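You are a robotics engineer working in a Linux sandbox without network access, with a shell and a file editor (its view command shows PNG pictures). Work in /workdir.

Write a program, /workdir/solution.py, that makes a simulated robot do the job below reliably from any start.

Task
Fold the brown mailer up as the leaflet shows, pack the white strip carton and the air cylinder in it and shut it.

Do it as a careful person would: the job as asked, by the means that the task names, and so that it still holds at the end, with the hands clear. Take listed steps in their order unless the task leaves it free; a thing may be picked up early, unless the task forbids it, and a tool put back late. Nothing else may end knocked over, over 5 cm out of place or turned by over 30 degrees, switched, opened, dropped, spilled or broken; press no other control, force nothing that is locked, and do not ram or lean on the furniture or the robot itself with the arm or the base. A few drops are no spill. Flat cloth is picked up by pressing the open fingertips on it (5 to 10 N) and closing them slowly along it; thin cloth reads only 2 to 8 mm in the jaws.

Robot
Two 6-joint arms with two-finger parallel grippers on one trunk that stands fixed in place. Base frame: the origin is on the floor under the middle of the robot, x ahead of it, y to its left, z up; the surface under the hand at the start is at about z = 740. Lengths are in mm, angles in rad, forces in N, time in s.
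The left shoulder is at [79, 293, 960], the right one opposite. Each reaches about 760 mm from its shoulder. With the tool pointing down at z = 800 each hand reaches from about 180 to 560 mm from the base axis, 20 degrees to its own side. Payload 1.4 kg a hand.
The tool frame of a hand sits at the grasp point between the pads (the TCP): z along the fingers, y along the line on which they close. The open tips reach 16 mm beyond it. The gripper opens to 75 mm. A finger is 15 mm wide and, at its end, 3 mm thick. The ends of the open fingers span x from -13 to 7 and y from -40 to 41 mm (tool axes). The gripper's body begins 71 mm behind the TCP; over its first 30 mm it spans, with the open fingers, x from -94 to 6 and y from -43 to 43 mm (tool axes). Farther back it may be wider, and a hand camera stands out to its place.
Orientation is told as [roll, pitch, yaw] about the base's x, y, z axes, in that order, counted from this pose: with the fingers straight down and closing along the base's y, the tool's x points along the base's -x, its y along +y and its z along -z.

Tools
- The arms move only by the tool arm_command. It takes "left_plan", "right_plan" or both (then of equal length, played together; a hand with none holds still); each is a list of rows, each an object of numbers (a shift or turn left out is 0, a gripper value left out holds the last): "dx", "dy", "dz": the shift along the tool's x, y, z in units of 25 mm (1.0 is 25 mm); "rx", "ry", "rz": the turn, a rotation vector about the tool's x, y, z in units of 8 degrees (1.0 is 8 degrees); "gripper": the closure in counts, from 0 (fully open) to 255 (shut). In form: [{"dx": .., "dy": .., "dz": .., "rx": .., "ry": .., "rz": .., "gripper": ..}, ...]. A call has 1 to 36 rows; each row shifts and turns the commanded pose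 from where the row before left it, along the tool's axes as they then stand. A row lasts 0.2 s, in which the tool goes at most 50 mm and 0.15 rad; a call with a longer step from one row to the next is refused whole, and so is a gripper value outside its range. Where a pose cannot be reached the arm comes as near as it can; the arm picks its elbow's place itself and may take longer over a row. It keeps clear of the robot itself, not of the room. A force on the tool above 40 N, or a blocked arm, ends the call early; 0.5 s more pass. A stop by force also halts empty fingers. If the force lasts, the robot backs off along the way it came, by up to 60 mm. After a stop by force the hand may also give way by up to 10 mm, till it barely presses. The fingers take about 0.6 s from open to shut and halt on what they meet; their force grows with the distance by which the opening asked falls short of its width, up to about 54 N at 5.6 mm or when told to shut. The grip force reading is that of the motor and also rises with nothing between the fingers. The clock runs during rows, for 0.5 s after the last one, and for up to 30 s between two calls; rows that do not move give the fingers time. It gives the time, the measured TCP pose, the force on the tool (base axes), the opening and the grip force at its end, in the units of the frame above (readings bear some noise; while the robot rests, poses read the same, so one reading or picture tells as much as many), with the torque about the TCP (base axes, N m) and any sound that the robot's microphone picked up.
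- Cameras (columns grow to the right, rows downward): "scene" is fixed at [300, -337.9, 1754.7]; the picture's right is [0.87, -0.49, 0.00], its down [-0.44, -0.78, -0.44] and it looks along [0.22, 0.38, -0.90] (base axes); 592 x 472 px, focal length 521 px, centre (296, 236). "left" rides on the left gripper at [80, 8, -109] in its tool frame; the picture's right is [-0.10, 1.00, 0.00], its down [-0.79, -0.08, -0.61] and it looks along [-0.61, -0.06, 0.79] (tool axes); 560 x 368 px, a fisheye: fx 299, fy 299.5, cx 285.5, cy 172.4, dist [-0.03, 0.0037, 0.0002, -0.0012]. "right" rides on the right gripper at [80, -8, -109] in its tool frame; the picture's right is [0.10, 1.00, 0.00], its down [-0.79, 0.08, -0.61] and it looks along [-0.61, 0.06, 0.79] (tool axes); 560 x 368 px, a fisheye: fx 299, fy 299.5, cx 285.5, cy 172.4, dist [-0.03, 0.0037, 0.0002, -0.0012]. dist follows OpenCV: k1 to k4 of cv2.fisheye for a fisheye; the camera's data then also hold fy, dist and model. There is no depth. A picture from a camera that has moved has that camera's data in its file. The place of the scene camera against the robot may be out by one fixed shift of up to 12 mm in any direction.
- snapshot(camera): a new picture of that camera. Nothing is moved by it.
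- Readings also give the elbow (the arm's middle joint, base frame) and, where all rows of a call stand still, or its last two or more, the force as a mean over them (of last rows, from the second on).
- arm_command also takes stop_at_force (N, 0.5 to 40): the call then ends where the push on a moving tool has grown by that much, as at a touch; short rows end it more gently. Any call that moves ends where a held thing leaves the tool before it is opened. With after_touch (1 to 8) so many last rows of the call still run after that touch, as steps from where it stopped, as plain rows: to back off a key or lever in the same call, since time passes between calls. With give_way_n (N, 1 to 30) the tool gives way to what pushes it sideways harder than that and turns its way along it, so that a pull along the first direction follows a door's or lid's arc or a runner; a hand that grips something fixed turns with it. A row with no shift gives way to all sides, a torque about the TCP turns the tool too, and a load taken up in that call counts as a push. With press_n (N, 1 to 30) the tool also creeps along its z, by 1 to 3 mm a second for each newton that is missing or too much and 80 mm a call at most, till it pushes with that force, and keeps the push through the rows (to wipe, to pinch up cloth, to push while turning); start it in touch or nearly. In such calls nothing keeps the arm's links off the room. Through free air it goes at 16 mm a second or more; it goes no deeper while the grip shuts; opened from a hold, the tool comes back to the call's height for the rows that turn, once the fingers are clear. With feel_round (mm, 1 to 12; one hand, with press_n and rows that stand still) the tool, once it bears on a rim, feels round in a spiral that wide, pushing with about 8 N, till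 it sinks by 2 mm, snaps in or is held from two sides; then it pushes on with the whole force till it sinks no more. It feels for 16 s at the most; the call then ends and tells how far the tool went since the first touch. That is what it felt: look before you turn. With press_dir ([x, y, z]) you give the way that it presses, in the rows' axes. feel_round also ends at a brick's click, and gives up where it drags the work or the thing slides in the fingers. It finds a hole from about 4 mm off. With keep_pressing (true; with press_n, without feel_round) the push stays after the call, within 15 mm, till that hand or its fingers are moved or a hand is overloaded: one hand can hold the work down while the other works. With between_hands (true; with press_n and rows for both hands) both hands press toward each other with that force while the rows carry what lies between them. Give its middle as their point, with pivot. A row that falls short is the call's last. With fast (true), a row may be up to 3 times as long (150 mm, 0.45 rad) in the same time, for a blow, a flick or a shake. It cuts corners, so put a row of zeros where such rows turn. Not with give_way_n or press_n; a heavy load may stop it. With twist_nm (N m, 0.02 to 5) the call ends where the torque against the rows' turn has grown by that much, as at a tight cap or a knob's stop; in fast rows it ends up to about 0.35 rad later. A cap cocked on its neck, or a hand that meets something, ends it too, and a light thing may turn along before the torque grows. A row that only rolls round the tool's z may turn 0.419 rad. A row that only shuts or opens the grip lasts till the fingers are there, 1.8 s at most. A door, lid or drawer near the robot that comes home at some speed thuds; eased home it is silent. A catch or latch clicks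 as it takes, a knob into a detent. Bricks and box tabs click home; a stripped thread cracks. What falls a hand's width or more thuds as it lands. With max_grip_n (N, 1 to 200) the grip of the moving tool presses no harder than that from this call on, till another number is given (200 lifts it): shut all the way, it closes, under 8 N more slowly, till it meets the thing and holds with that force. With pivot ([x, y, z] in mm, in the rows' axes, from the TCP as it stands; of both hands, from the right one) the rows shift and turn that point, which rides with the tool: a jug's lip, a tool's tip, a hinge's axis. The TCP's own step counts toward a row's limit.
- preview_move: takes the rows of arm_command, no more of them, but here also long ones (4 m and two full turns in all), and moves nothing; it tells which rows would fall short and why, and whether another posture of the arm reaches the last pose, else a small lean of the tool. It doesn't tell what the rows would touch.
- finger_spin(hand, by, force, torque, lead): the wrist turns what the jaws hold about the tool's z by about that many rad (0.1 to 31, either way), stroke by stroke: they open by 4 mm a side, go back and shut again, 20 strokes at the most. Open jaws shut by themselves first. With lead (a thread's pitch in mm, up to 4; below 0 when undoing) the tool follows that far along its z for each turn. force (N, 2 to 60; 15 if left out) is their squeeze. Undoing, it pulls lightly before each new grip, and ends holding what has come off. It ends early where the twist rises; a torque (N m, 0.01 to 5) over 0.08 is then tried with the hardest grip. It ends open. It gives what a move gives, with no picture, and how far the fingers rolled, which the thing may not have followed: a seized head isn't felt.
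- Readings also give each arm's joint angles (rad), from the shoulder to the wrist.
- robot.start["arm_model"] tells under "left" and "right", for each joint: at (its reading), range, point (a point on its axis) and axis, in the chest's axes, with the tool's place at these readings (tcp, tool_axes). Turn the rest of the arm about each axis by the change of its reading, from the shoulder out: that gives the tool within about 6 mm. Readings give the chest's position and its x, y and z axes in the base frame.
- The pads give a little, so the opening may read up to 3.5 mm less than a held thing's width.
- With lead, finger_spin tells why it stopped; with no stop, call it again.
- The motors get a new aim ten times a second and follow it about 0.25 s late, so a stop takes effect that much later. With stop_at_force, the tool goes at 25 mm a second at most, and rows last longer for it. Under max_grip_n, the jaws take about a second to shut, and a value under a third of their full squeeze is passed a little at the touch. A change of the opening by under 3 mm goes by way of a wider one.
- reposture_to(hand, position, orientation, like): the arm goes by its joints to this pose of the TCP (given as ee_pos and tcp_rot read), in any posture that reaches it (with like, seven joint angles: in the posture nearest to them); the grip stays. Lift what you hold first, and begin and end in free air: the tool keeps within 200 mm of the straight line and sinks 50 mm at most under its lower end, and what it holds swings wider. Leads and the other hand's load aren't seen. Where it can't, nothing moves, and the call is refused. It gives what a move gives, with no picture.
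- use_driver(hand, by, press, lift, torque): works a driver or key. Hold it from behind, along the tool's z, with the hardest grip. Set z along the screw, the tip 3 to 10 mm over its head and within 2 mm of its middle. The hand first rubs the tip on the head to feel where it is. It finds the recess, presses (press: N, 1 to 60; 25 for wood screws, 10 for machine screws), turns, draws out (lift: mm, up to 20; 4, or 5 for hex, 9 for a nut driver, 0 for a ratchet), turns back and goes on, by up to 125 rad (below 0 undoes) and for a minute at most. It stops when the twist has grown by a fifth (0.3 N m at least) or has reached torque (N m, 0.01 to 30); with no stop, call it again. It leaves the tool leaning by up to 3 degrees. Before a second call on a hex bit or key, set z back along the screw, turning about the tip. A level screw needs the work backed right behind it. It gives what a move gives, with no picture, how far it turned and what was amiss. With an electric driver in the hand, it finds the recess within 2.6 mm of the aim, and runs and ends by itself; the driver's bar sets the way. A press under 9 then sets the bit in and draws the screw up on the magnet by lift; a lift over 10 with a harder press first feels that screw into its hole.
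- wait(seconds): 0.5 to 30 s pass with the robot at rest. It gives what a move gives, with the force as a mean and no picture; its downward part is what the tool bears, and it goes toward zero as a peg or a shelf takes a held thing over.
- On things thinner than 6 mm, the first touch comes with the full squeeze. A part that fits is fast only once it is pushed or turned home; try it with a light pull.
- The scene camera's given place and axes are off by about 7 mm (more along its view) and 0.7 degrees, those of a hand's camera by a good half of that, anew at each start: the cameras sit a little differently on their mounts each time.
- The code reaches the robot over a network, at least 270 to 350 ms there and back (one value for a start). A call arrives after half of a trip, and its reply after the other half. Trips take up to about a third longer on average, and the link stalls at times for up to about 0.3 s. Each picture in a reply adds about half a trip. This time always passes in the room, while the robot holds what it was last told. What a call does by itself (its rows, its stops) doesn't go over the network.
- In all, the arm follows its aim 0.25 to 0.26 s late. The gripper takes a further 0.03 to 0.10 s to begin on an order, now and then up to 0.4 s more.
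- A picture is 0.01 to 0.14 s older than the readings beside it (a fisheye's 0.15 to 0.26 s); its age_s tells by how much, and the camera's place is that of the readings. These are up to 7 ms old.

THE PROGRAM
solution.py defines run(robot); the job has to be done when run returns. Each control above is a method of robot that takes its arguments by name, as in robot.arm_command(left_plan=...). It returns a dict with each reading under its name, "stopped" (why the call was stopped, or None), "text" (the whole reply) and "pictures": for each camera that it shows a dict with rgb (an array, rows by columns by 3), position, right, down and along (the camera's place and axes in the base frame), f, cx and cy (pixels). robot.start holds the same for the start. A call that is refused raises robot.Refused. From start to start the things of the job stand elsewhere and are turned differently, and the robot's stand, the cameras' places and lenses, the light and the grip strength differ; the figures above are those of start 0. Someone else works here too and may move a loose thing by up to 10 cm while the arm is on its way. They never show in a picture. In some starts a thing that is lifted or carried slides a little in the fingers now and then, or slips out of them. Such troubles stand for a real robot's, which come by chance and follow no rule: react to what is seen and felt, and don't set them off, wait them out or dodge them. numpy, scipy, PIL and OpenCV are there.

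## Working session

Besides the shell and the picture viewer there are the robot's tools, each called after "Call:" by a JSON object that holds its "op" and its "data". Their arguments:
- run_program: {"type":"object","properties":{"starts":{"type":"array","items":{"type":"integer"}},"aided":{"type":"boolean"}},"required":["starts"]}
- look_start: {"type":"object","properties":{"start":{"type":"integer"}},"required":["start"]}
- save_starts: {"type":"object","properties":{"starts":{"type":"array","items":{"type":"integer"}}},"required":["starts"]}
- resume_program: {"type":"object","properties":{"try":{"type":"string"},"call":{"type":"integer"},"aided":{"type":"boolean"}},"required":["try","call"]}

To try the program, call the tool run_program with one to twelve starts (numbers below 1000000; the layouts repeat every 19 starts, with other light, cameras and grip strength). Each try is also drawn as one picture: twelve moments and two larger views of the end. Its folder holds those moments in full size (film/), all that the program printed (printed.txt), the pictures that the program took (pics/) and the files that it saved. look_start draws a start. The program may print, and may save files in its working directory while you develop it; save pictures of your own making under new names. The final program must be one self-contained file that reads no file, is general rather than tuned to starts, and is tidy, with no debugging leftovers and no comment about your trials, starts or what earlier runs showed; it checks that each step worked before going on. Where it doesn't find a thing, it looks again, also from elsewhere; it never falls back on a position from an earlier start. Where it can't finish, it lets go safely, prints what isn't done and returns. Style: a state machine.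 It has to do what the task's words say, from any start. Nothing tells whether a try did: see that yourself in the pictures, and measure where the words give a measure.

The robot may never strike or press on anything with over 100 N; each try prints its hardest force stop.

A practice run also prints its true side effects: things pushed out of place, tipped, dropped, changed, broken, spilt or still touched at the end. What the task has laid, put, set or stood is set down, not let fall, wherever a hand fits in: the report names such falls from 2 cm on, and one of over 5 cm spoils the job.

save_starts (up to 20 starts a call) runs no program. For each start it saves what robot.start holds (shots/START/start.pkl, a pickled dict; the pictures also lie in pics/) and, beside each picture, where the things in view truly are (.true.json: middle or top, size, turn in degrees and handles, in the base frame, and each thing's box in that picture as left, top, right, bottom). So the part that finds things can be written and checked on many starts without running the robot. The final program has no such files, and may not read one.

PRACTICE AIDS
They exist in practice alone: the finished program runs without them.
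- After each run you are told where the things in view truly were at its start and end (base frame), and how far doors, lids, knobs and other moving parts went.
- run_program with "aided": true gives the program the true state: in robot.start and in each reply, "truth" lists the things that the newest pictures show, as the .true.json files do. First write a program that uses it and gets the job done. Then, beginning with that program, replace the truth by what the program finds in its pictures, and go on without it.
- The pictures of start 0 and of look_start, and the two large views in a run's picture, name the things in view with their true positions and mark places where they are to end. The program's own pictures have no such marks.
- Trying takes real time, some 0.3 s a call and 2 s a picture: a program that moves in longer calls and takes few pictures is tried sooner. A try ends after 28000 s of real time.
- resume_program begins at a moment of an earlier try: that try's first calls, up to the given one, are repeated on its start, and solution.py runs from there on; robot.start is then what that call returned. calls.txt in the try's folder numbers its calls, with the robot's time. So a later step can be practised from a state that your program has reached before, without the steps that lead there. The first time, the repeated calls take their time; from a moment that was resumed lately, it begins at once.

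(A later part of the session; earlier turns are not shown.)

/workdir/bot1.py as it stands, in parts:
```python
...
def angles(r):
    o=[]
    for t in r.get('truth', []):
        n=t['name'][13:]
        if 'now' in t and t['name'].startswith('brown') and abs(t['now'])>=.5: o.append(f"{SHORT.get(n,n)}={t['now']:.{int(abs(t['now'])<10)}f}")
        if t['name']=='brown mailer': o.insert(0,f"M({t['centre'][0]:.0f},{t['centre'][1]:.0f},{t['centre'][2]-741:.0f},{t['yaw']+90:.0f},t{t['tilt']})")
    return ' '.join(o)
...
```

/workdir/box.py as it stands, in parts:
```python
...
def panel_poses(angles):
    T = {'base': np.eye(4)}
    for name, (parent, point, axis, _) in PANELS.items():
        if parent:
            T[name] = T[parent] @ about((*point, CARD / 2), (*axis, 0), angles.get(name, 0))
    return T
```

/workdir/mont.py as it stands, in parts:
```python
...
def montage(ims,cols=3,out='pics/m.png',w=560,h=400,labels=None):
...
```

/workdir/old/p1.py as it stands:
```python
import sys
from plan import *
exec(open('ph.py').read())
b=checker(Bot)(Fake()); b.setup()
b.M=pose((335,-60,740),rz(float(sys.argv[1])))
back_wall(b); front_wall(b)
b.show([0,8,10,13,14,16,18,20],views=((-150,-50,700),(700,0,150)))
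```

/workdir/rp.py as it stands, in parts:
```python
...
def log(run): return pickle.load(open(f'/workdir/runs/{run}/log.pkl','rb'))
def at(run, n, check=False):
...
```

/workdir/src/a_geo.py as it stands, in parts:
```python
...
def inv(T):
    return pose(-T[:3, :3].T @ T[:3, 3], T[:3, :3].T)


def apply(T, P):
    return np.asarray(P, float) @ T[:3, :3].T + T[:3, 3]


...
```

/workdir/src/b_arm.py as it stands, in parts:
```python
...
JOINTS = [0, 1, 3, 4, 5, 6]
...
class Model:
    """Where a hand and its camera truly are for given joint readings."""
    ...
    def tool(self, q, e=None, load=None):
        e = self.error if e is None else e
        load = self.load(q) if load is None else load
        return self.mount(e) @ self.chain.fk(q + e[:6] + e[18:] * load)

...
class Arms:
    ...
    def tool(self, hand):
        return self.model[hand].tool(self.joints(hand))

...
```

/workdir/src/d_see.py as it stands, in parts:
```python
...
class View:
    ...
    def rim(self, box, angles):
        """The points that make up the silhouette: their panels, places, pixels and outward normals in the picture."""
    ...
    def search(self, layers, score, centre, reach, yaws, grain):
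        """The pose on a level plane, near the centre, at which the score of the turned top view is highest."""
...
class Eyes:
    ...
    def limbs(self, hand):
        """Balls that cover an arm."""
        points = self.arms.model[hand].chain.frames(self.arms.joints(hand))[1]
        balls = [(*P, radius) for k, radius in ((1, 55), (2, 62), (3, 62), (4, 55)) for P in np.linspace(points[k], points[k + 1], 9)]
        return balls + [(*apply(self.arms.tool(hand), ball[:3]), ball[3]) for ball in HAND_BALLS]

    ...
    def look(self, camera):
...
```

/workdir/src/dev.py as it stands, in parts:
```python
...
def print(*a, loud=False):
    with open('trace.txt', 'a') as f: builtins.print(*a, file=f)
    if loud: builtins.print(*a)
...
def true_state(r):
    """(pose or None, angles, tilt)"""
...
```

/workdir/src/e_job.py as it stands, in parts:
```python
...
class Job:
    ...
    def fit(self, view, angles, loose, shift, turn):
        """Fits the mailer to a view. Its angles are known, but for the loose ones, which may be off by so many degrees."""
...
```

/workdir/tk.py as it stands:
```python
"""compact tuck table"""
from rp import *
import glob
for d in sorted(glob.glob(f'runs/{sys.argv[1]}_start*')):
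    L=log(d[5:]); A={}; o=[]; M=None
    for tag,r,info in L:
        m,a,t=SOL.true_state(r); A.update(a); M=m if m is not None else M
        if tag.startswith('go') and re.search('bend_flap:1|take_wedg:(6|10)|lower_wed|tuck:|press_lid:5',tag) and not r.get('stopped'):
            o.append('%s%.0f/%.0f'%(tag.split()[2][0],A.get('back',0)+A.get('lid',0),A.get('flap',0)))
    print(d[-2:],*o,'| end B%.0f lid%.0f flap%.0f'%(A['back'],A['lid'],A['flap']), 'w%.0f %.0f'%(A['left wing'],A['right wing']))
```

View /workdir/pics/m.png

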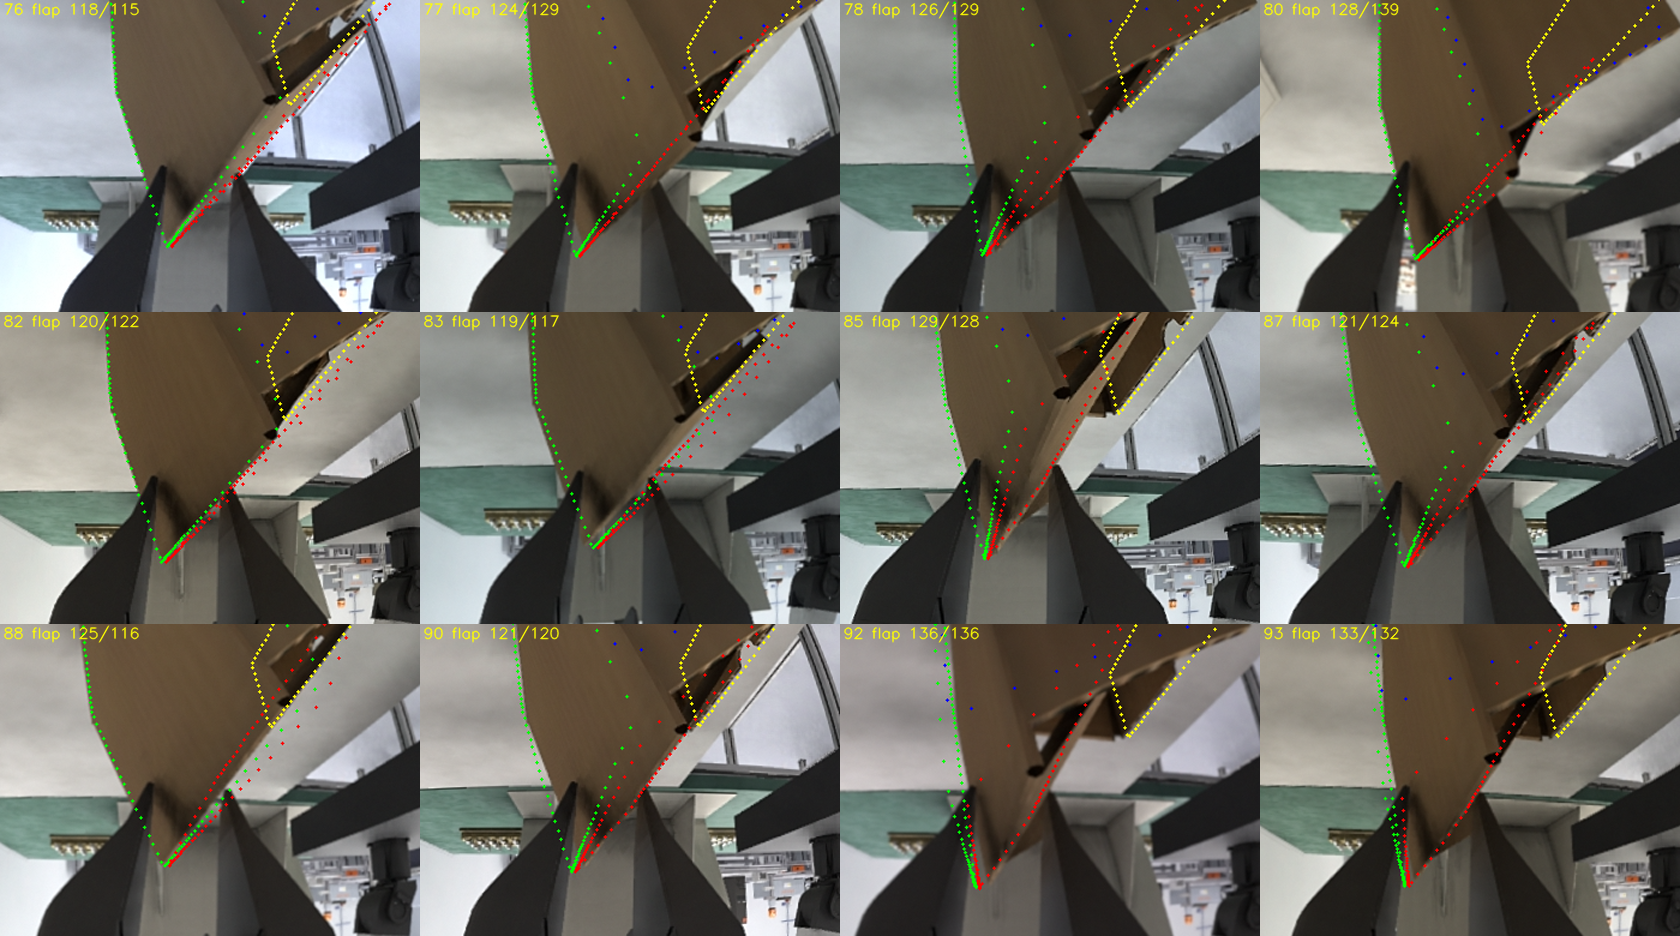

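```bash
cd /workdir && for s in 80 90 82 92; do grep -E "take_wedg:1[01]|lower_wed" runs/060_start$s/trace.txt | cut -c1-210 | head -9; echo; done; cat tk2.py
```

```text
395 take_wedg:10 r(41,0,146)d(1,1,1)F(0,1,5)w37 flap=106 lid=26
396 take_wedg:10 r(41,0,146)d(-0,5,6)F(4,1,0)w36 M(402,33,0.5) flap=108 lid=23 stopped: stopped in row 3 (right hand): the held thing left the tool; the commanded pose is now the measured one
397 take_wedg:10 r(41,0,146)d(5,1,-2)F(1,2,5)w31 M(402,32,0.5) flap=124
398 take_wedg:10 r(41,0,148)d(10,-2,-6)F(5,2,4)w20g4 M(398,31,-0.7) flap=148 lid=20 Rw=84
399 take_wedg:11 #45 right flap=139 lid=18
400 lower_wed:6 r(31,-0,142)d(13,-3,-5)F(2,1,3)w28 flap=141 lid=22
401 lower_wed:6 r(15,-0,133)d(17,-1,1)F(2,2,3)w28 B=88 lid=29
402 lower_wed:6 r(2,0,120)d(19,-0,8)F(2,0,5)w28 B=90 lid=35 RFe=90 Rw=87
403 lower_wed:6 r(-8,0,106)d(19,1,13)F(1,1,4)w28 Li=101 Lw=88 lid=44 Rw=88

386 take_wedg:10 r(41,-0,146)d(-1,-3,-0)F(-2,-1,5)w37 flap=104 lid=26
387 take_wedg:10 r(41,-0,147)d(-1,-3,0)F(-2,-0,5)w33 flap=111 Li=100 lid=25
388 take_wedg:10 r(41,-0,146)d(-0,-3,-1)F(-1,-2,4)w26 flap=125 lid=24
389 take_wedg:11 #45 right flap=120 lid=23
390 lower_wed:6 r(31,0,142)d(3,-2,-2)F(-3,-2,4)w32 M(399,17,-3.8) B=88 flap=127 lid=26 RFe=90
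391 lower_wed:6 r(19,0,135)d(8,-2,-0)F(5,2,2)w28 M(397,16,-4.3) B=89 flap=137 lid=29 Ri=101
392 lower_wed:6 r(8,0,125)d(10,-2,4)F(-1,-1,3)w28 B=90 lid=36 Rw=87
393 lower_wed:6 r(-3,0,113)d(10,0,8)F(1,0,4)w28g4 Lw=88 lid=44 Rw=88
394 lower_wed:6 r(-10,0,102)d(10,0,11)F(-0,-0,5)w28g4 Li=100 lid=52

378 take_wedg:10 r(41,0,146)d(-1,-2,0)F(-2,-1,4)w37 flap=103 lid=27
379 take_wedg:10 r(41,0,146)d(-0,-3,-0)F(1,1,6)w31g4 flap=112
380 take_wedg:10 r(41,0,147)d(0,-1,2)F(-5,0,1)w27g5 M(410,18,-1.8) flap=121 lid=25 stopped: stopped in row 2 (right hand): the held thing left the tool; the commanded pose is now the measured one
381 take_wedg:10 r(41,0,147)d(3,-2,-1)F(1,0,6)w27 M(410,18,-2.1) B=87 flap=127 lid=23
382 take_wedg:11 #42 right flap=122
383 lower_wed:6 r(31,-0,142)d(5,-3,-5)F(-0,0,4)w27 M(409,17,-2.1) flap=136 lid=28
384 lower_wed:6 r(19,-0,135)d(9,-1,-2)F(1,1,3)w28 M(409,17,-2.3) B=89 flap=138 lid=30 RFe=90
385 lower_wed:6 r(7,0,125)d(10,-1,2)F(2,2,2)w28 B=90 flap=139 Li=101 lid=36 Rw=87
386 lower_wed:6 r(-2,0,114)d(11,0,5)F(0,0,3)w28 Lw=88 lid=44 Rw=88

390 take_wedg:10 r(41,0,146)d(2,-2,-3)F(-1,-1,4)w37 M(394,26,-1.0) flap=118
391 take_wedg:10 r(41,0,149)d(5,-3,-4)F(3,3,3)w35 M(392,26,-1.6) B=88 flap=126 lid=16 Ri=101
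392 take_wedg:10 r(41,0,150)d(4,-4,-7)F(-1,-0,2)w28 M(389,25,-2.1) flap=136 lid=14
393 take_wedg:11 #43 right
394 lower_wed:6 r(31,-0,142)d(4,-2,-1)F(3,2,6)w28 lid=20
395 lower_wed:6 r(19,0,135)d(10,-1,4)F(2,0,5)w28 flap=138 lid=25
396 lower_wed:6 r(5,0,123)d(12,-1,10)F(0,-1,6)w28 lid=33 RFe=90
397 lower_wed:6 r(-6,0,109)d(11,0,10)F(-0,-1,5)w28 flap=140 Lw=88 lid=46 Rw=88
398 lower_wed:6 r(-11,-0,99)d(9,1,12)F(-1,-0,5)w29 lid=54

"""far jaw in the true lid's frame"""
from rp import *
import glob
for d in sorted(glob.glob(f'runs/{sys.argv[1]}_start*')):
    L=log(d[5:]); A={}; o=[]; M=None
    for tag,r,info in L:
        m,a,t=SOL.true_state(r); A.update(a); M=m if m is not None else M
        if tag.startswith('go') and re.search(sys.argv[2],tag) and not r.get('stopped'):
            mod=Model(L[0][1],'right'); mod.error=info['err']['right']; T=mod.tool(np.array(r['right_joint angles'])[JOINTS]); w=r['right_width']
            P=apply(inv(info['G']@M@panel_poses(A)['lid'])@T,[(6,w/2,16),(6,-w/2,16)]); B=apply(inv(info['box'])@T,(6,w/2,16))
            o.append('[%.0f/%.0f far s%.0f n%.0f near s%.0f n%.0f w%.0f]'%(A['back']+A['lid'],A['flap'],237-P[1,0],P[1,2],237-P[0,0],P[0,2],w))
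    if o: print(d[-2:],*o)
```

```bash
cd /workdir && cat > v3.py <<'E'
from rp import *
import glob, mont, time
SOL.print=lambda *a,**k:None
for d in sorted(glob.glob('runs/060_start*')):
    L=log(d[5:]); A={}; M=None
    for n,(tag,r,info) in enumerate(L):
        m,a,t=SOL.true_state(r); A.update(a); M=m if m is not None else M
        if tag.startswith('snap') and sys.argv[1] in tag and 'right' in r['pictures']:
            j=at(d[5:],n); j.arms.robot.compare=lambda *a:None
            v=j.eyes.look('right'); t0=time.time()
            lid=110 if sys.argv[1]=='take_wedg' else 158
            f=j.fit(v,{**j.angles,'lid':lid-j.angles['back'],'flap':120},{'lid':8,'flap':12},8,2)
            T=j.arms.tool('right'); w=r['right_width']
            def geo(box,ang):
                P=apply(inv(box@panel_poses(ang)['lid'])@T,[(6,w/2,16),(6,-w/2,16)])
                s,nn=237-P[:,0],P[:,2]
                # angle of near tip about the crease
                return 180-np.degrees(np.arctan2(nn[0]-1.3,s[0]))+np.degrees(1.3/np.hypot(s[0],nn[0])), s, nn
            g,s,nn=geo(f.box,f.angles); g2,s2,n2=geo(info['G']@M,A)
            far=np.degrees(np.arctan2(nn[1],s[1]))
            print(d[-2:],'true %.0f'%A['flap'],'fit %.0f'%f.angles['flap'],'geo %.0f (+far %.0f)'%(g,g+far),s.round(0),nn.round(0),'| by true box %.0f'%g2,s2.round(0),n2.round(0),'w%.1f'%w, 'g%.1f'%r['right_grasp_force'])
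            break
E
python3 v3.py take_wedg
```

```text
76 true 115 fit 118 geo 122 (+far 124) [14. 25.] [27.  1.] | by true box 124 [14. 25.] [24. -1.] w27.9 g4.3
77 true 129 fit 124 geo 127 (+far 137) [21. 31.] [32.  5.] | by true box 135 [21. 32.] [24. -2.] w28.2 g2.5
78 true 129 fit 126 geo 126 (+far 139) [22. 29.] [34.  7.] | by true box 136 [22. 30.] [24. -3.] w28.0 g2.5
80 true 139 fit 128 geo 145 (+far 150) [28. 34.] [22.  3.] | by true box 147 [28. 34.] [21.  2.] w20.2 g4.1
82 true 122 fit 120 geo 130 (+far 132) [19. 29.] [26.  1.] | by true box 132 [18. 29.] [24. -1.] w27.1 g3.6
83 true 117 fit 119 geo 129 (+far 121) [15. 27.] [22. -4.] | by true box 126 [15. 27.] [24. -2.] w28.1 g2.0
85 true 128 fit 129 geo 126 (+far 135) [20. 30.] [31.  5.] | by true box 134 [20. 31.] [25. -2.] w28.1 g3.1
87 true 124 fit 121 geo 122 (+far 133) [16. 27.] [30.  5.] | by true box 130 [16. 29.] [23. -2.] w27.4 g3.7
88 true 116 fit 125 geo 123 (+far 121) [13. 27.] [23. -1.] | by true box 125 [13. 27.] [22. -2.] w28.0 g3.5
90 true 120 fit 121 geo 122 (+far 138) [17. 27.] [32.  8.] | by true box 128 [17. 28.] [25.  1.] w26.0 g3.6
92 true 136 fit 136 geo 132 (+far 143) [28. 34.] [34.  7.] | by true box 140 [27. 35.] [25. -1.] w28.2 g2.6
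93 true 132 fit 133 geo 131 (+far 145) [27. 33.] [34.  8.] | by true box 139 [26. 33.] [26.  1.] w26.3 g3.6
```

```bash
cd /workdir && cat > tk5.py <<'E'
"""near jaw depth / width / true flap"""
from rp import *
import glob
for d in sorted(glob.glob(f'runs/{sys.argv[1]}_start*')):
    L=log(d[5:]); A={}; o=[]; M=None
    for tag,r,info in L:
        m,a,t=SOL.true_state(r); A.update(a); M=m if m is not None else M
        if tag.startswith('go') and re.search(sys.argv[2],tag):
            mod=Model(L[0][1],'right'); mod.error=info['err']['right']; T=mod.tool(np.array(r['right_joint angles'])[JOINTS]); w=r['right_width']
            P=apply(inv(info['G']@M@panel_poses(A)['lid'])@T,[(6,w/2,16),(6,-w/2,16)])
            o.append('%.0f/%.0f:s%.0fw%.0f%s'%(A['back']+A['lid'],A['flap'],237-P[0,0],w,'!'*bool(r.get('stopped'))))
    if o: print(d[-2:],*o)
E
python3 tk5.py 060 'take_wedg:(6|8|10)|lower_wed'; python3 tk.py 059
```

```text
76 109/102:s9w42 111/99:s7w42 113/102:s9w38 113/110:s11w32 111/115:s11w31! 110/115:s14w28 118/120:s15w27 126/120:s15w27 135/119:s15w28 143/119:s15w28 149/119:s15w27 154/118:s15w28 158/117:s15w28 160/116:s14w28
77 108/102:s8w43 111/99:s6w43 113/102:s7w37 113/111:s11w32 110/111:s9w32! 110/129:s21w28 116/130:s21w28 123/131:s22w28 132/130:s22w28 141/130:s21w28 147/130:s21w28 154/129:s21w28 158/129:s20w28 161/129:s20w28
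78 107/104:s11w42 108/103:s11w42 109/108:s12w37 108/118:s17w31 104/129:s20w28! 104/129:s22w28 111/133:s25w28 118/134:s25w28 126/134:s25w28 135/134:s26w28 143/133:s25w28 154/131:s23w28 158/131:s23w28 160/131:s24w28
80 108/103:s9w42 111/101:s7w42 113/106:s9w37 110/108:s8w36! 110/124:s18w31 107/148:s27w20 110/141:s30w28 117/141:s31w28 125/141:s31w28 134/141:s30w28 142/141:s30w28 157/139:s25w28 160/138:s26w28 161/138:s26w28
82 109/101:s9w42 111/99:s8w43 113/103:s9w37 113/112:s12w31 111/121:s14w27! 110/127:s18w27 115/136:s25w27 119/138:s28w28 126/139:s28w28 135/139:s28w28 142/139:s28w28 149/138:s27w28 157/137:s26w28 160/136:s24w28
83 110/99:s7w42 111/98:s7w42 112/102:s8w37 113/108:s11w32 110/111:s10w31! 110/117:s15w28 118/124:s18w28 124/124:s17w28 133/124:s17w28 142/124:s17w28 146/124:s15w28! 146/123:s15w28 154/121:s14w28 159/120:s13w28 161/120:s12w28
85 106/105:s11w42 110/103:s10w42 110/110:s13w37 110/117:s16w33 108/128:s20w28 104/127:s19w28! 113/130:s22w28 121/130:s21w28 129/130:s21w28 139/130:s21w28 146/130:s21w28 152/130:s21w28 156/130:s21w28 159/130:s20w28
87 108/102:s8w42 110/100:s6w42 112/103:s8w38 113/112:s12w31 112/124:s16w27 118/126:s18w28 126/126:s18w28 134/126:s18w28 141/125:s17w29 148/124:s17w29 153/123:s17w28 158/122:s17w28 160/122:s16w29
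88 113/95:s4w42 113/94:s4w42 115/97:s5w38 118/104:s9w31 116/116:s13w28 121/117:s14w28 129/117:s13w28 136/116:s13w28 144/115:s12w28 150/114:s11w28 155/111:s10w28 159/110:s9w28 162/109:s9w28
90 109/101:s8w42 110/100:s8w42 112/104:s10w37 112/111:s12w33 112/125:s17w26 114/127:s21w32 118/137:s26w28 126/137:s27w28 135/137:s26w28 143/137:s26w28 152/136:s25w28 157/136:s24w28 160/135:s23w28
92 107/104:s10w43 107/111:s16w42 108/118:s19w37 104/126:s23w35 102/136:s27w28 108/136:s27w28 113/138:s29w28 121/138:s29w28 135/140:s30w28 142/140:s29w29 150/139:s28w29 156/138:s28w29 159/138:s28w29
93 106/104:s11w42 108/101:s9w42 109/104:s11w37 107/120:s18w31 104/121:s18w31! 103/136:s26w26 109/138:s30w28 115/139:s31w28 123/142:s31w26 133/143:s31w26 144/142:s31w26 156/143:s29w26 159/143:s29w26 161/146:s30w25
60 b111/97 t112/95 t153/105 t158/97 t162/94 t163/94 t164/93 t182/84 t182/84 t182/84 t182/84 | end B87 lid95 flap84 w89 89
62 b111/97 t111/96 t148/120 t154/118 t159/117 t161/117 t168/94 t182/86 t182/86 t182/86 t182/86 | end B89 lid94 flap86 w89 89
65 b109/98 t111/96 t154/110 t159/105 t162/104 t164/100 t165/95 t182/85 t182/85 t182/85 t182/85 | end B89 lid94 flap85 w89 89
66 b106/103 t108/100 t140/138 t147/138 t154/137 t160/136 t170/91 t182/85 t182/85 t170/92 t170/92 | end B88 lid83 flap92 w89 89
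67 b110/99 t110/99 t147/129 t152/127 t157/126 t160/125 t168/94 t182/86 t182/86 t182/86 t182/86 | end B89 lid93 flap86 w89 89
68 | end B84 lid5 flap-1 w1 -1
70 b107/101 t106/101 t138/135 t145/135 t156/132 t159/131 t168/95 t182/87 t182/87 t182/87 t182/87 | end B90 lid92 flap87 w89 89
71 b111/97 t111/93 t154/108 t159/103 t162/98 t162/94 t165/94 t182/85 t182/85 t182/85 t182/85 | end B88 lid94 flap85 w89 89
72 b106/102 t108/101 t137/140 t144/140 t154/138 t159/138 t170/93 t182/85 t182/85 t171/93 t171/93 | end B88 lid83 flap93 w89 89
73 b107/101 t109/98 t136/144 t143/144 t152/144 t159/143 t172/95 t182/88 t182/88 t166/97 t166/97 | end B91 lid75 flap97 w89 89
74 b110/99 t110/98 t134/145 t141/142 t151/148 t156/149 t168/100 t182/90 t182/90 t169/97 t169/97 | end B91 lid78 flap97 w89 89
75 b109/99 t110/95 t153/115 t157/110 t161/108 t163/107 t167/92 t182/83 t182/83 t182/83 t182/83 | end B86 lid96 flap83 w90 89
```

```bash
cd /workdir && cat > v4.py <<'E'
from rp import *
import glob, mont, time
SOL.print=lambda *a,**k:None
ims=[];lab=[]
for d in sorted(glob.glob('runs/060_start*')):
    L=log(d[5:]); A={}; c=0
    for n,(tag,r,info) in enumerate(L):
        m,a,t=SOL.true_state(r); A.update(a)
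        if tag.startswith('snap') and 'shut' in tag and 'left' in r['pictures']:
            j=at(d[5:],n); j.arms.robot.compare=lambda *a:None
            v=j.eyes.look('left')
            f=j.fit(v,{**j.angles,'lid':170-j.angles['back']},{'lid':8,'flap':10},5,2)
            print(d[-2:],'true %.0f'%(A['lid']+A['back']),'fit %.0f share %.2f'%(f.angles['lid']+f.angles['back'],f.share),(inv(j.box)@f.box)[:2,3].round(0))
            im=r['pictures']['left']['rgb'].copy()
            for uv in v.rim(f.box,f.angles)[2]: cv2.circle(im,tuple(uv.round().astype(int).tolist()),1,(0,255,0),-1)
            if c==0: ims.append(im[:240,80:480]); lab.append('%s %.0f/%.0f'%(d[-2:],f.angles['lid']+f.angles['back'],A['lid']+A['back']))
            c+=1
            if c>2: break
mont.montage(ims,4,w=440,h=264,labels=lab)
E
python3 v4.py
```

```text
76 true 182 fit 176 share 0.86 [ 1. -1.]
77 true 182 fit 177 share 0.72 [ 3. -2.]
78 true 182 fit 175 share 0.95 [-0.  2.]
80 true 172 fit 167 share 0.70 [ 2. -2.]
80 true 182 fit 174 share 0.88 [ 1. -0.]
80 true 180 fit 174 share 0.76 [ 2. -1.]
82 true 182 fit 173 share 0.88 [-0.  1.]
82 true 182 fit 173 share 0.91 [-1.  1.]
82 true 182 fit 173 share 0.90 [-1.  0.]
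83 true 182 fit 178 share 0.96 [-0.  2.]
85 true 182 fit 176 share 0.79 [0. 5.]
87 true 182 fit 176 share 0.91 [ 2. -3.]
88 true 182 fit 177 share 0.86 [2. 2.]
90 true 182 fit 174 share 0.81 [0. 3.]
90 true 182 fit 174 share 0.72 [0. 4.]
90 true 182 fit 174 share 0.80 [0. 3.]
92 true 174 fit 170 share 0.77 [-2. -1.]
92 true 172 fit 169 share 0.79 [-2. -2.]
92 true 169 fit 166 share 0.92 [-1. -2.]
93 true 176 fit 170 share 0.81 [-0.  7.]
93 true 170 fit 166 share 0.77 [0. 6.]
93 true 172 fit 168 share 0.71 [0. 6.]
```

View /workdir/pics/m.png

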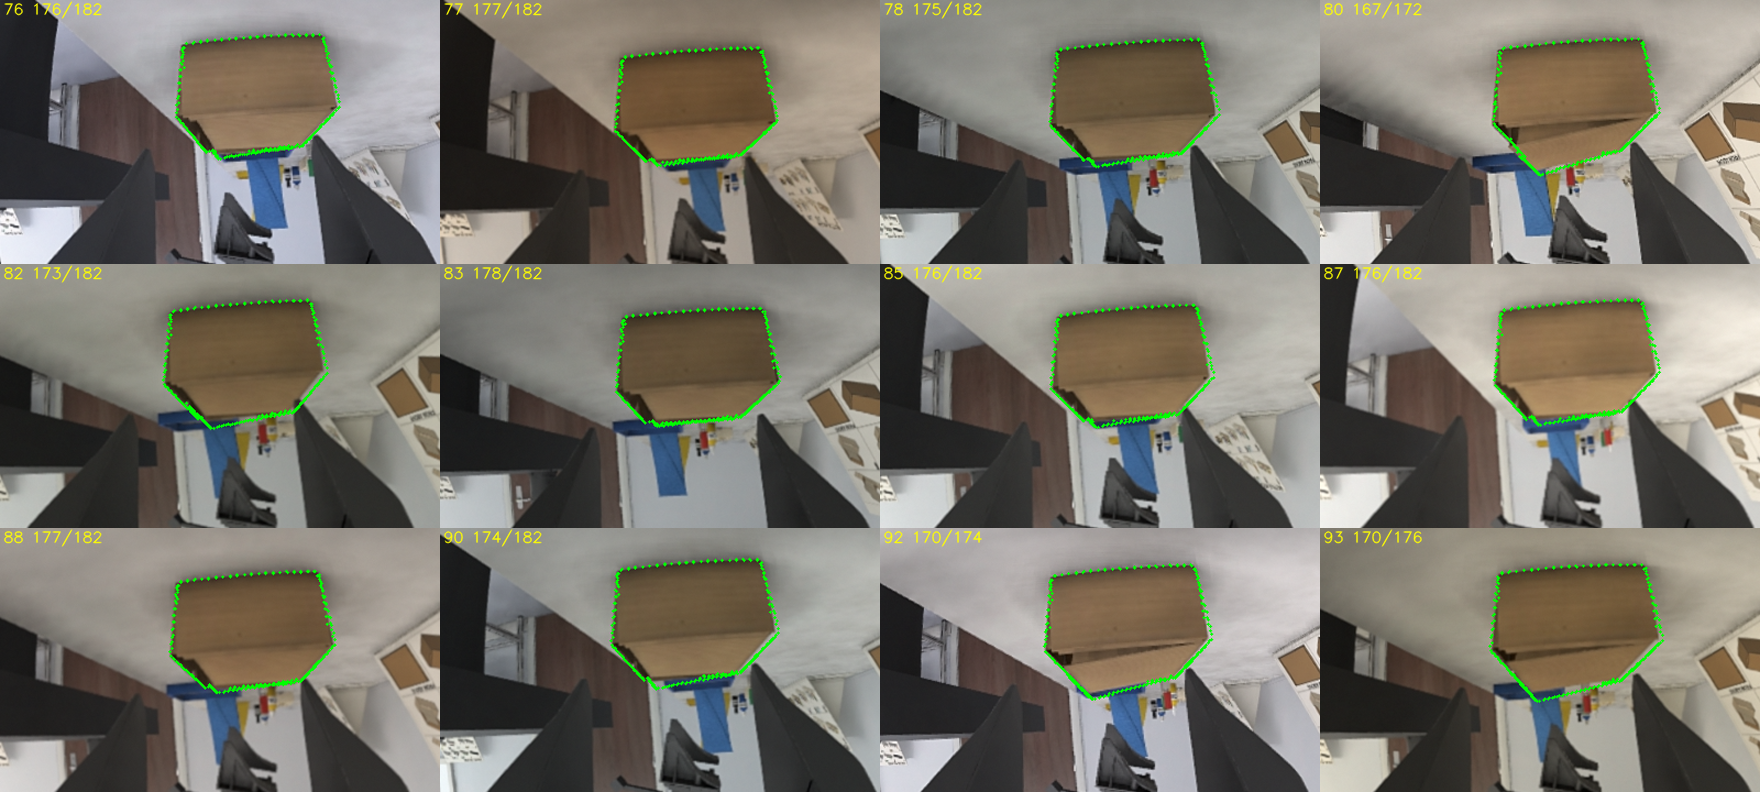

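```bash
cd /workdir && cat > v4.py <<'E'
from rp import *
import glob, mont, time
SOL.print=lambda *a,**k:None
for d in sorted(glob.glob('runs/060_start*')):
    L=log(d[5:]); A={}; c=0
    for n,(tag,r,info) in enumerate(L):
        m,a,t=SOL.true_state(r); A.update(a)
        if tag.startswith('snap') and 'shut' in tag and 'left' in r['pictures']:
            j=at(d[5:],n); j.arms.robot.compare=lambda *a:None
            v=j.eyes.look('left'); o=[]
            for back,lid,loose in ((89,87,{'lid':8,'flap':5,'back':3}),(89,81,{'lid':10,'flap':5,'back':3}),(89,93,{'lid':8,'flap':5,'back':3}),(89,87,{'lid':12,'flap':5,'back':5,'tilt':0})):
                f=j.fit(v,{**j.angles,'back':back,'lid':lid,'flap':87},loose,5,2)
                o.append('%.0f B%.0f %.2f'%(f.angles['lid']+f.angles['back'],f.angles['back'],f.share))
            print(d[-2:],'true %.0f B%.0f'%(A['lid']+A['back'],A['back']),*o,sep=' | ')
            c+=1
            if c>2: break
E
python3 v4.py
```

```text
76 | true 182 B88 | 177 B89 0.86 | 177 B89 0.86 | 178 B89 0.86 | 178 B89 0.86
77 | true 182 B87 | 178 B87 0.72 | 178 B87 0.72 | 178 B87 0.72 | 178 B87 0.72
78 | true 182 B89 | 179 B90 0.96 | 179 B90 0.96 | 179 B90 0.96 | 179 B90 0.96
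80 | true 172 B91 | 170 B90 0.71 | 170 B90 0.70 | 170 B90 0.71 | 170 B90 0.69
80 | true 182 B91 | 178 B91 0.85 | 178 B91 0.84 | 174 B91 0.77 | 178 B91 0.86
80 | true 180 B91 | 177 B90 0.76 | 177 B91 0.76 | 177 B90 0.76 | 177 B91 0.76
82 | true 182 B91 | 179 B93 0.90 | 179 B93 0.90 | 177 B93 0.82 | 179 B93 0.89
82 | true 182 B91 | 178 B93 0.83 | 177 B93 0.86 | 177 B93 0.84 | 177 B93 0.88
82 | true 182 B91 | 179 B93 0.89 | 179 B93 0.89 | 177 B93 0.81 | 179 B93 0.89
83 | true 182 B86 | 179 B88 0.95 | 179 B88 0.95 | 179 B88 0.95 | 179 B88 0.95
85 | true 182 B88 | 180 B90 0.78 | 180 B90 0.78 | 180 B90 0.77 | 180 B90 0.77
87 | true 182 B89 | 179 B90 0.92 | 179 B90 0.92 | 179 B90 0.92 | 179 B90 0.92
88 | true 182 B87 | 178 B88 0.86 | 178 B88 0.86 | 178 B88 0.87 | 178 B88 0.87
90 | true 182 B91 | 179 B92 0.81 | 179 B92 0.81 | 185 B92 0.80 | 179 B92 0.81
90 | true 182 B91 | 179 B92 0.72 | 179 B92 0.73 | 179 B92 0.72 | 179 B92 0.72
90 | true 182 B91 | 179 B92 0.77 | 179 B92 0.77 | 179 B92 0.77 | 179 B92 0.77
92 | true 174 B89 | 174 B90 0.78 | 174 B90 0.77 | 174 B90 0.78 | 174 B90 0.78
92 | true 172 B89 | 172 B89 0.78 | 172 B89 0.79 | 172 B89 0.78 | 172 B89 0.79
92 | true 169 B89 | 170 B90 0.92 | 170 B90 0.93 | 170 B90 0.93 | 170 B90 0.93
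93 | true 176 B91 | 176 B93 0.80 | 176 B93 0.81 | 176 B93 0.80 | 176 B93 0.80
93 | true 170 B91 | 172 B92 0.77 | 172 B93 0.78 | 172 B92 0.77 | 172 B93 0.78
93 | true 172 B91 | 173 B92 0.69 | 173 B92 0.69 | 173 B92 0.69 | 173 B92 0.70
```

```bash
cd /workdir && grep -E "^==" runs/060_start83/trace.txt | awk '{printf "%s %s %s %s; ", $2,$3,$4,($5 ~ /t=/ ? $5 : "")}'; echo; cat > lf.py <<'E'
"""when do other things move"""
from rp import *
for run in sys.argv[1:]:
    L=log(run); last={}
    for n,(tag,r,info) in enumerate(L):
        for t in r.get('truth',[]):
            if re.search('mailer|carton|cylinder',t['name']) or 'centre' not in t: continue
            c=np.array(t['centre']); k=t['name']
            k=min([q for q in last if q[0]==k and np.linalg.norm(last[q][0]-c)<60] or [(k,n,len(last))],key=lambda q:np.linalg.norm(last[q][0]-c) if q in last else 0)
            if k in last and np.linalg.norm(last[k][0]-c)>1.5: print(run,tag,k[0],last[k][0],'->',c,'last seen',last[k][1],t.get('size'),t.get('yaw'))
            last[k]=(c,n)
E
python3 lf.py 060_start87 059_start68
```

```text
0 survey t=0 ; 37 clear_table t=76 ; 63 turn_blank t=192 ; 76 turn_blank t=220 ; 89 turn_blank t=250 ; 102 turn_blank t=281 ; 115 turn_blank t=310 ; 117 crease_back t=313 ; 132 crease_front t=354 ; 145 back_wall t=381 ; 157 back_wall t=422 ; 157 front_wall t=422 ; 174 front_wall t=482 ; 174 turn_back t=482 ; 180 turn_back t=496 ; 186 turn_back t=514 ; 186 ears right t=514; 210 ears right t=582; 210 ears left t=582; 234 ears left t=651; 234 square t=651 ; 254 square t=701 ; 254 crease_side left t=701; 279 crease_side left t=763; 279 roll_side left t=763; 323 roll_side left t=864; 323 crease_side right t=864; 355 crease_side right t=943; 355 roll_side right t=943; 396 roll_side right t=1033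; 396 pack carton t=1033; 425 pack carton t=1100; 425 pack cylinder t=1100; 450 pack cylinder t=1156; 450 wing left t=1156; 473 wing left t=1215; 473 wing right t=1215; 496 wing right t=1276; 496 tuck t=1276 ; 537 tuck t=1380 ; 537 shut t=1380 ; 
060_start87 start tabbed strip [562. 791. 770.] -> [595. 791. 770.] last seen 0 [142.0, 18.0, 24.0] -90.0
060_start87 go 400 stand_asi:10 leaflet [345. 511. 873.] -> [346. 518. 873.] last seen 67 [420.0, 193.0, 265.0] -179.0
059_start68 go 340 stand_asi:9 leaflet [345. 511. 873.] -> [347. 521. 873.] last seen 82 [420.0, 193.0, 265.0] -178.0
```

```bash
cd /workdir && ./tr.sh 060_start87 clear_table 40 170; cat tr.sh; ./tr.sh 060_start87 'pack cylinder' 32 170
```

```text
== 35 clear_table t=72 03:56:20
36 overview:12 #15 scene
   item carton 0.87 (453,-417,128) err(0.2,-1.0,0.6)
37 overview:12 #16 scene
   item cylinder 0.91 (450,248,-165) err(-11.2,-0.9,0.6)
38 pick:8 l(-191,219,100)d(2,-1,3)F(-0,-0,0)w75 M(433,-60,-29.1)
39 look_at:2 #17 left
   item cylinder 0.91 (451,249,-165) err(-10.0,0.3,0.6)
40 pick:18 l(-128,282,7)d(1,-2,1)F(-0,-0,2)w75 M(433,-60,-29.3)
41 pick:19 l(-128,282,7)d(1,-2,1)F(-1,0,0)w32
42 transfer:9 l(-128,282,42)d(-6,-3,-7)F(1,0,-3)w32
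43 transfer:10 l(22,401,42)d(-3,-5,-3)F(-6,-3,-2)w32
44 transfer:11 l(22,401,21)d(-4,-5,-2)F(-3,-2,0)w32
45 set_down:3 l(22,401,7)d(-5,-6,1)F(-2,-1,3)w32
46 set_down:4 l(22,401,7)d(1,-2,4)F(3,1,-0)w62
47 set_down:5 l(22,401,102)d(-0,-3,-6)F(-0,-1,-1)w62
== 47 turn_blank t=142 04:00:35
48 drag:16 l(0,135,13)d(0,-2,4)F(-4,1,2)w0 r(0,-135,13)d(1,-1,2)F(-0,-1,0)w0 M(433,-60,-29.1)
49 drag:17 l(0,135,3)d(-3,-2,1)F(-0,1,4)w0 r(0,-135,3)d(1,-2,-1)F(0,0,4)w0
50 drag:18 l(-170,28,3)d(-1,-4,0)F(-1,3,5)w0 r(81,-71,3)d(1,2,-1)F(-2,-2,3)w0 M(399,-44,17.2)
51 drag:19 l(-170,28,48)d(-3,-1,-2)F(-2,1,-2)w0 r(81,-71,48)d(-0,-2,-4)F(1,-1,-1)w0 M(399,-44,17.7 t0 z1)
52 drag:20 l(-244,241,130)d(-0,-2,-2)F(4,1,-1)w0 r(18,-231,130)d(2,3,-1)F(4,2,-0)w0
53 see:2 #18 scene
   see 0.97 18074 M(393,-44,17.7) err(0.5,-0.2,0.0)
== 53 turn_blank t=158 04:01:04
54 drag:16 l(185,115,13)d(-0,1,3)F(-0,-0,1)w0 r(-90,-127,13)d(3,-2,3)F(-2,0,0)w0
55 drag:17 l(185,115,3)d(-2,1,2)F(-3,3,6)w0 r(-90,-127,3)d(2,-2,-1)F(-2,2,4)w0
56 drag:18 l(31,212,3)d(-4,-1,0)F(5,-1,6)w0 r(-14,-152,3)d(13,-1,-1)F(-3,-1,2)w0 M(368,-48,55.1 t0 z1)
57 drag:19 l(31,212,48)d(-3,1,-1)F(1,-0,-0)w0 r(-14,-152,48)d(-2,-2,-3)F(2,0,-1)w0 M(368,-48,55.2 t0 z1)
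58 drag:20 l(35,318,130)d(-1,-1,-1)F(1,-0,-0)w0 r(-129,-197,130)d(2,-1,-1)F(4,-0,0)w0 M(368,-48,55.0 t0 z1)
59 see:2 #19 scene
   see 0.95 19043 M(362,-48,55.1) err(-0.1,-0.5,0.2)
== 59 turn_blank t=173 04:01:27
60 drag:16 l(265,0,13)d(0,0,3)F(-0,2,2)w0 r(-90,-127,13)d(-0,-2,3)F(0,0,1)w0 M(368,-48,55.2 t0 z1)
61 drag:17 l(265,0,3)d(-1,1,1)F(0,-4,5)w0 r(-90,-127,3)d(-0,-2,-1)F(1,1,5)w0
62 drag:18 l(182,185,3)d(-3,5,0)F(1,-4,3)w0 r(-7,-140,3)d(3,1,-0)F(-1,-0,3)w0 M(340,-50,87.9)
63 drag:19 l(182,185,48)d(-1,1,-1)F(0,-1,-1)w0 r(-7,-140,48)d(-1,1,-3)F(0,1,-1)w0 M(340,-50,87.9 t0 z1)
64 drag:20 l(243,208,130)d(-2,1,-1)F(-0,-2,-1)w0 r(-200,-101,130)d(2,-1,-1)F(2,-3,-0)w0 M(340,-50,88.1 t0 z1) Lo=-0
65 see:2 #20 scene
   see 1.00 18795 M(333,-50,88.1) err(-0.7,-0.4,0.1)
#!/bin/bash
# tr.sh DIR FROM [N] [width]
sed -n "/^== .* $2/,\$p" runs/$1*/trace.txt | head -${3:-60} | cut -c1-${4:-200}
== 317 pack cylinder t=834 04:16:32
318 anchor:6 left(-0.6,-0.3,-0.4) t=837.2
319 anchor:6 right(-0.4,0.6,-0.9) t=838.2
320 pick:8 l(179,248,100)d(-1,-2,1)F(1,-1,-0)w74 F=83
321 look_at:2 #36 left
   item cylinder 0.91 (634,278,180) err(-10.6,4.0,0.1)
322 pick:18 l(260,239,7)d(0,-2,4)F(1,-1,1)w74 M(403,17,4.9) B=84 flap=-1 lid=7
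323 pick:19 l(260,239,7)d(0,-0,2)F(2,-0,1)w31
324 transfer:9 l(260,239,67)d(-7,1,-12)F(4,0,-1)w31
325 transfer:10 l(-10,230,71)d(-2,1,-3)F(-2,-0,-1)w31 M(403,17,5.0) LFe=90 Li=101 Lo=90 Lt=78
326 transfer:11 l(-19,0,25)d(-1,3,-1)F(-1,1,0)w31 B=84 F=83 lid=7
327 set_down:3 l(-19,0,11)d(-3,6,-0)F(-3,4,4)w31 M(401,17,5.3) RBe=90
328 set_down:4 l(-19,0,11)d(-0,1,2)F(-1,1,1)w40 M(396,18,7.0)
329 set_down:5 l(-19,0,106)d(-0,1,-3)F(-1,-0,-2)w40 M(396,18,7.1) flap=-1 Lw=1 lid=7
330 pack:18 l(-10,45,110)d(1,1,1)F(-1,1,-0)w75 RFe=90
331 look_at:2 #37 left
   item cylinder 0.87 (372,21,-83) err(-10.6,0.5,0.1)
332 pack:20 l(-40,170,120)d(-1,1,-1)F(2,-2,0)w0 M(396,18,7.0) RBe=90 Ri=100 Ro=90
333 rise:7 l(-45,200,130)d(-0,0,0)F(-1,-1,-0)w0 r(-45,-200,130)d(-2,-1,-1)F(-1,1,0)w0
334 see:2 #38 scene
   see 0.95 3358 M(389,18,7.0) err(-0.3,-0.8,0.1)
== 334 pack cylinder t=873 04:17:07
== 334 wing left t=873 04:17:07
335 anchor:6 left(-0.6,0.6,-1.0) t=875.5
336 anchor:6 right(-1.0,-0.3,-0.3) t=876.6
337 hold:3 r(-18,-1,36)d(-1,-3,1)F(-2,-2,1)w0 B=84 F=83 lid=7
338 hold:4 r(-18,-1,22)d(-6,-5,-5)F(-1,0,15)w0
339 wing:12 l(88,131,114)d(0,0,-3)F(3,2,-1)w30 Lw=1
340 wing:14 l(30,109,113)d(1,1,-3)F(4,4,-2)w56 LBe=90 Lw=63
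341 wing:16 l(26,95,113)d(3,2,-2)F(2,3,-0)w52 Lw=84
342 wing:16 l(24,84,115)d(7,4,-3)F(2,3,-1)w42 Lw=100 lid=8
343 wing:16 l(24,72,116)d(6,4,-4)F(3,2,-1)w40 Lw=117
```

```bash
cd /workdir && ls runs/060_start87/ runs/060_start87/pics | head -30; cat ck.py
```

```text
runs/060_start87/:
calls.txt
film
film.png
log.pkl
pics
printed.txt
solution.py
trace.txt

runs/060_start87/pics:
000_left.json
000_left.png
000_right.json
000_right.png
000_scene.json
000_scene.png
006_scene.json
006_scene.png
009_left.json
009_left.png
011_left.json
011_left.png
014_left.json
014_left.png
016_left.json
016_left.png
019_left.json
019_left.png
021_left.json
"""clearances at logged calls: ck.py RUN calls [view]"""
from plan import *
import solution
from mont import montage
L=pickle.load(open(f'runs/{sys.argv[1]}/log.pkl','rb')); sel=eval('['+sys.argv[2]+']'); views=eval(sys.argv[3]) if len(sys.argv)>3 else ((-150,-480,130),)
A={}; M=None; ims=[]; lab=[]
for n,(tag,r,info) in enumerate(L):
    m,a,t=solution.true_state(r); A.update(a); M=m if m is not None else M
    if n in sel:
        Q={};W={}
        for h in HANDS:
            mod=Model(L[0][1],h); mod.error=info['err'][h]; q=np.array(r[h+'_joint angles'])[JOINTS]
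            T=inv(info['G'])@mod.tool(q); Q[h]=MODEL[h].chain.ik(T,TIP,q,-9,9)[0]; W[h]=r[h+'_width']
        w={}; report({h:parts(h,Q[h],W[h]) for h in HANDS},boxparts(M,A),w); print(tag,*['%s=%.0f(%s)'%(k,v[0],'/'.join(v[1:])) for k,v in w.items() if v[0]<25])
        for v in views:
            c=M[:3,3]+[0,0,110]; ims.append(draw(scene_items(Q,W,M,A),c+v,c,(450,340),560)); lab.append(tag)
montage(ims,4,w=450,h=340,labels=lab)
```

```bash
cd /workdir && cat > lf2.py <<'E'
from rp import *
for run in sys.argv[1:]:
    L=log(run); o=[]
    for t in L[0][1]['truth']:
        if t['name']=='leaflet': print({k:v for k,v in t.items()})
    for n,(tag,r,info) in enumerate(L):
        if not tag.startswith('go'): continue
        j=at(run,n); B=np.array(j.eyes.limbs('left')); B=B[B[:,2]-B[:,3]<1005]
        if len(B):
            k=(B[:,1]+B[:,3]).argmax(); o.append((B[k,1]+B[k,3],tag,B[k].round(0)))
    for x in sorted(o,key=lambda x:-x[0])[:10]: print('%.0f'%x[0],*x[1:])
E
python3 lf2.py 060_start87; python3 - <<'E'
import cv2,glob,mont
ims=[cv2.imread(f)[...,::-1] for f in ['runs/060_start87/pics/000_scene.png',sorted(glob.glob('runs/060_start87/film/*'))[3]]]
mont.montage(ims,2,w=760,h=600)
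E
```

```text
{'name': 'leaflet', 'centre': [345.0, 511.0, 873.0], 'size': [420.0, 193.0, 265.0], 'yaw': 180.0, 'tilt': 0, 'foot_top_z': [740.0, 1005.0]}
530 go 1 stand_asi:9 [ 358.  518. 1005.   12.]
478 go 185 take_edge:25 [457. 416. 874.  62.]
476 go 177 take_edge:25 [458. 414. 874.  62.]
473 go 76 take_edge:25 [438. 411. 873.  62.]
467 go 89 crease_fr:12 [432. 405. 987.  62.]
467 go 90 crease_fr:15 [432. 405. 987.  62.]
467 go 91 crease_fr:18 [432. 405. 987.  62.]
467 go 92 pin_from_:4 [432. 405. 987.  62.]
467 go 93 pin_from_:5 [432. 405. 987.  62.]
467 go 94 pin_from_:6 [432. 405. 987.  62.]
```

View /workdir/pics/m.png

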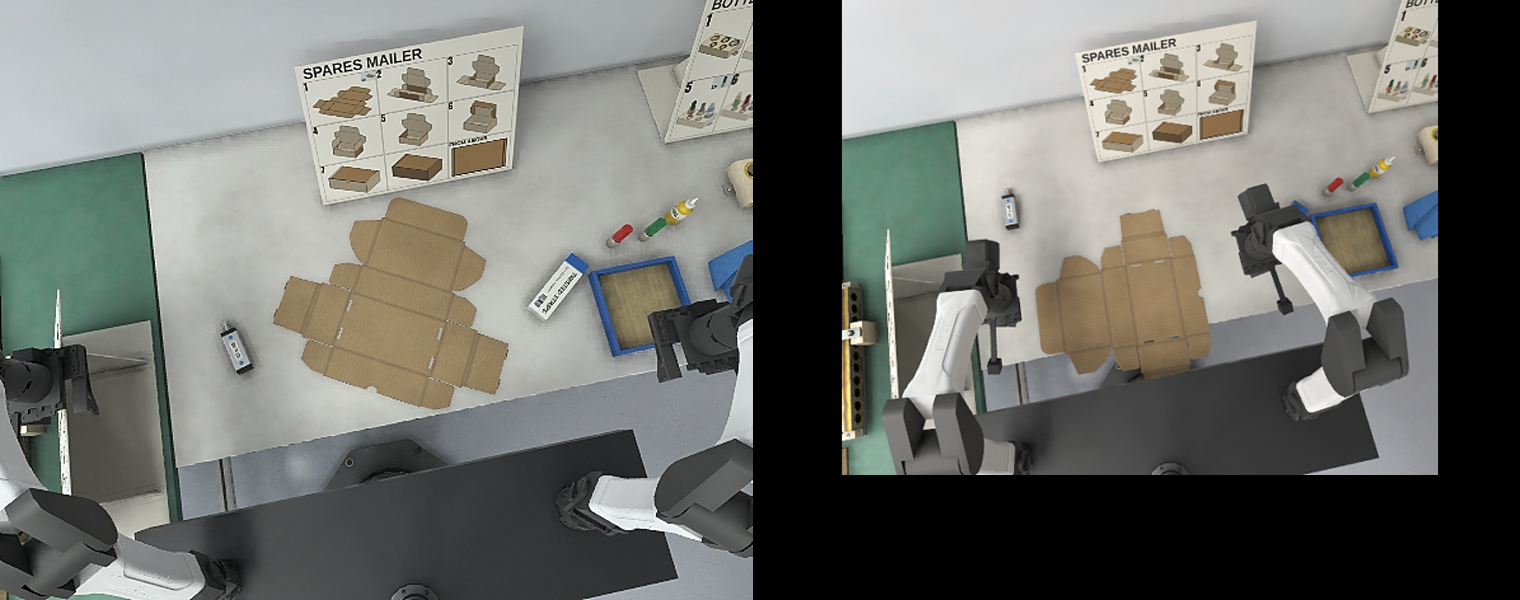

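```bash
cd /workdir && cat edit.py && cat p1.py | head -40
```

```text
import re
class F:
    def __init__(s, path='src/e_job.py'): s.p=path; s.s=open(path).read()
    def find(s,name):
        m=re.search(r'^( *)def %s\(.*?(?=^\1def |^class |^\1@|\Z)'%name,s.s,re.S|re.M); assert m,name; return m
    def rep(s,name,new):
        m=s.find(name); s.s=s.s[:m.start()]+(new.strip('\n')+'\n\n' if new else '')+s.s[m.end():]
    def sub(s,a,b):
        assert a in s.s,a; s.s=s.s.replace(a,b)
    def add(s,new): s.s=s.s.rstrip('\n')+'\n\n'+new.strip('\n')+'\n'
    def save(s): open(s.p,'w').write(s.s.rstrip('\n')+'\n')
from plan import *
for box in eval(sys.argv[2]) if len(sys.argv)>2 else [STRAIGHT]:
    j=dry(box,back=86,front=84,lid=6,left_front_ear=90,left_back_ear=90,right_front_ear=90,right_back_ear=90,left_outer=90,left_top=90,left_inner=90,right_outer=90,right_top=90,right_inner=90)
    j.arms.quiet=True; j.rise(*HANDS); j.arms.quiet=False
    j.angles.update({'left wing':86,'right wing':86}); j.arms.ang=dict(j.angles); j.tuck()
    j.angles.update(lid=95,flap=84); j.eyes.look=lambda h: None; j.fit=lambda *a: Fit(0,0,None,None); j.shut()
print([(i,f[0]) for i,f in enumerate(j.arms.frames)])
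j.arms.show(eval(sys.argv[1]),views=((-150,-480,130),),cols=4)
```

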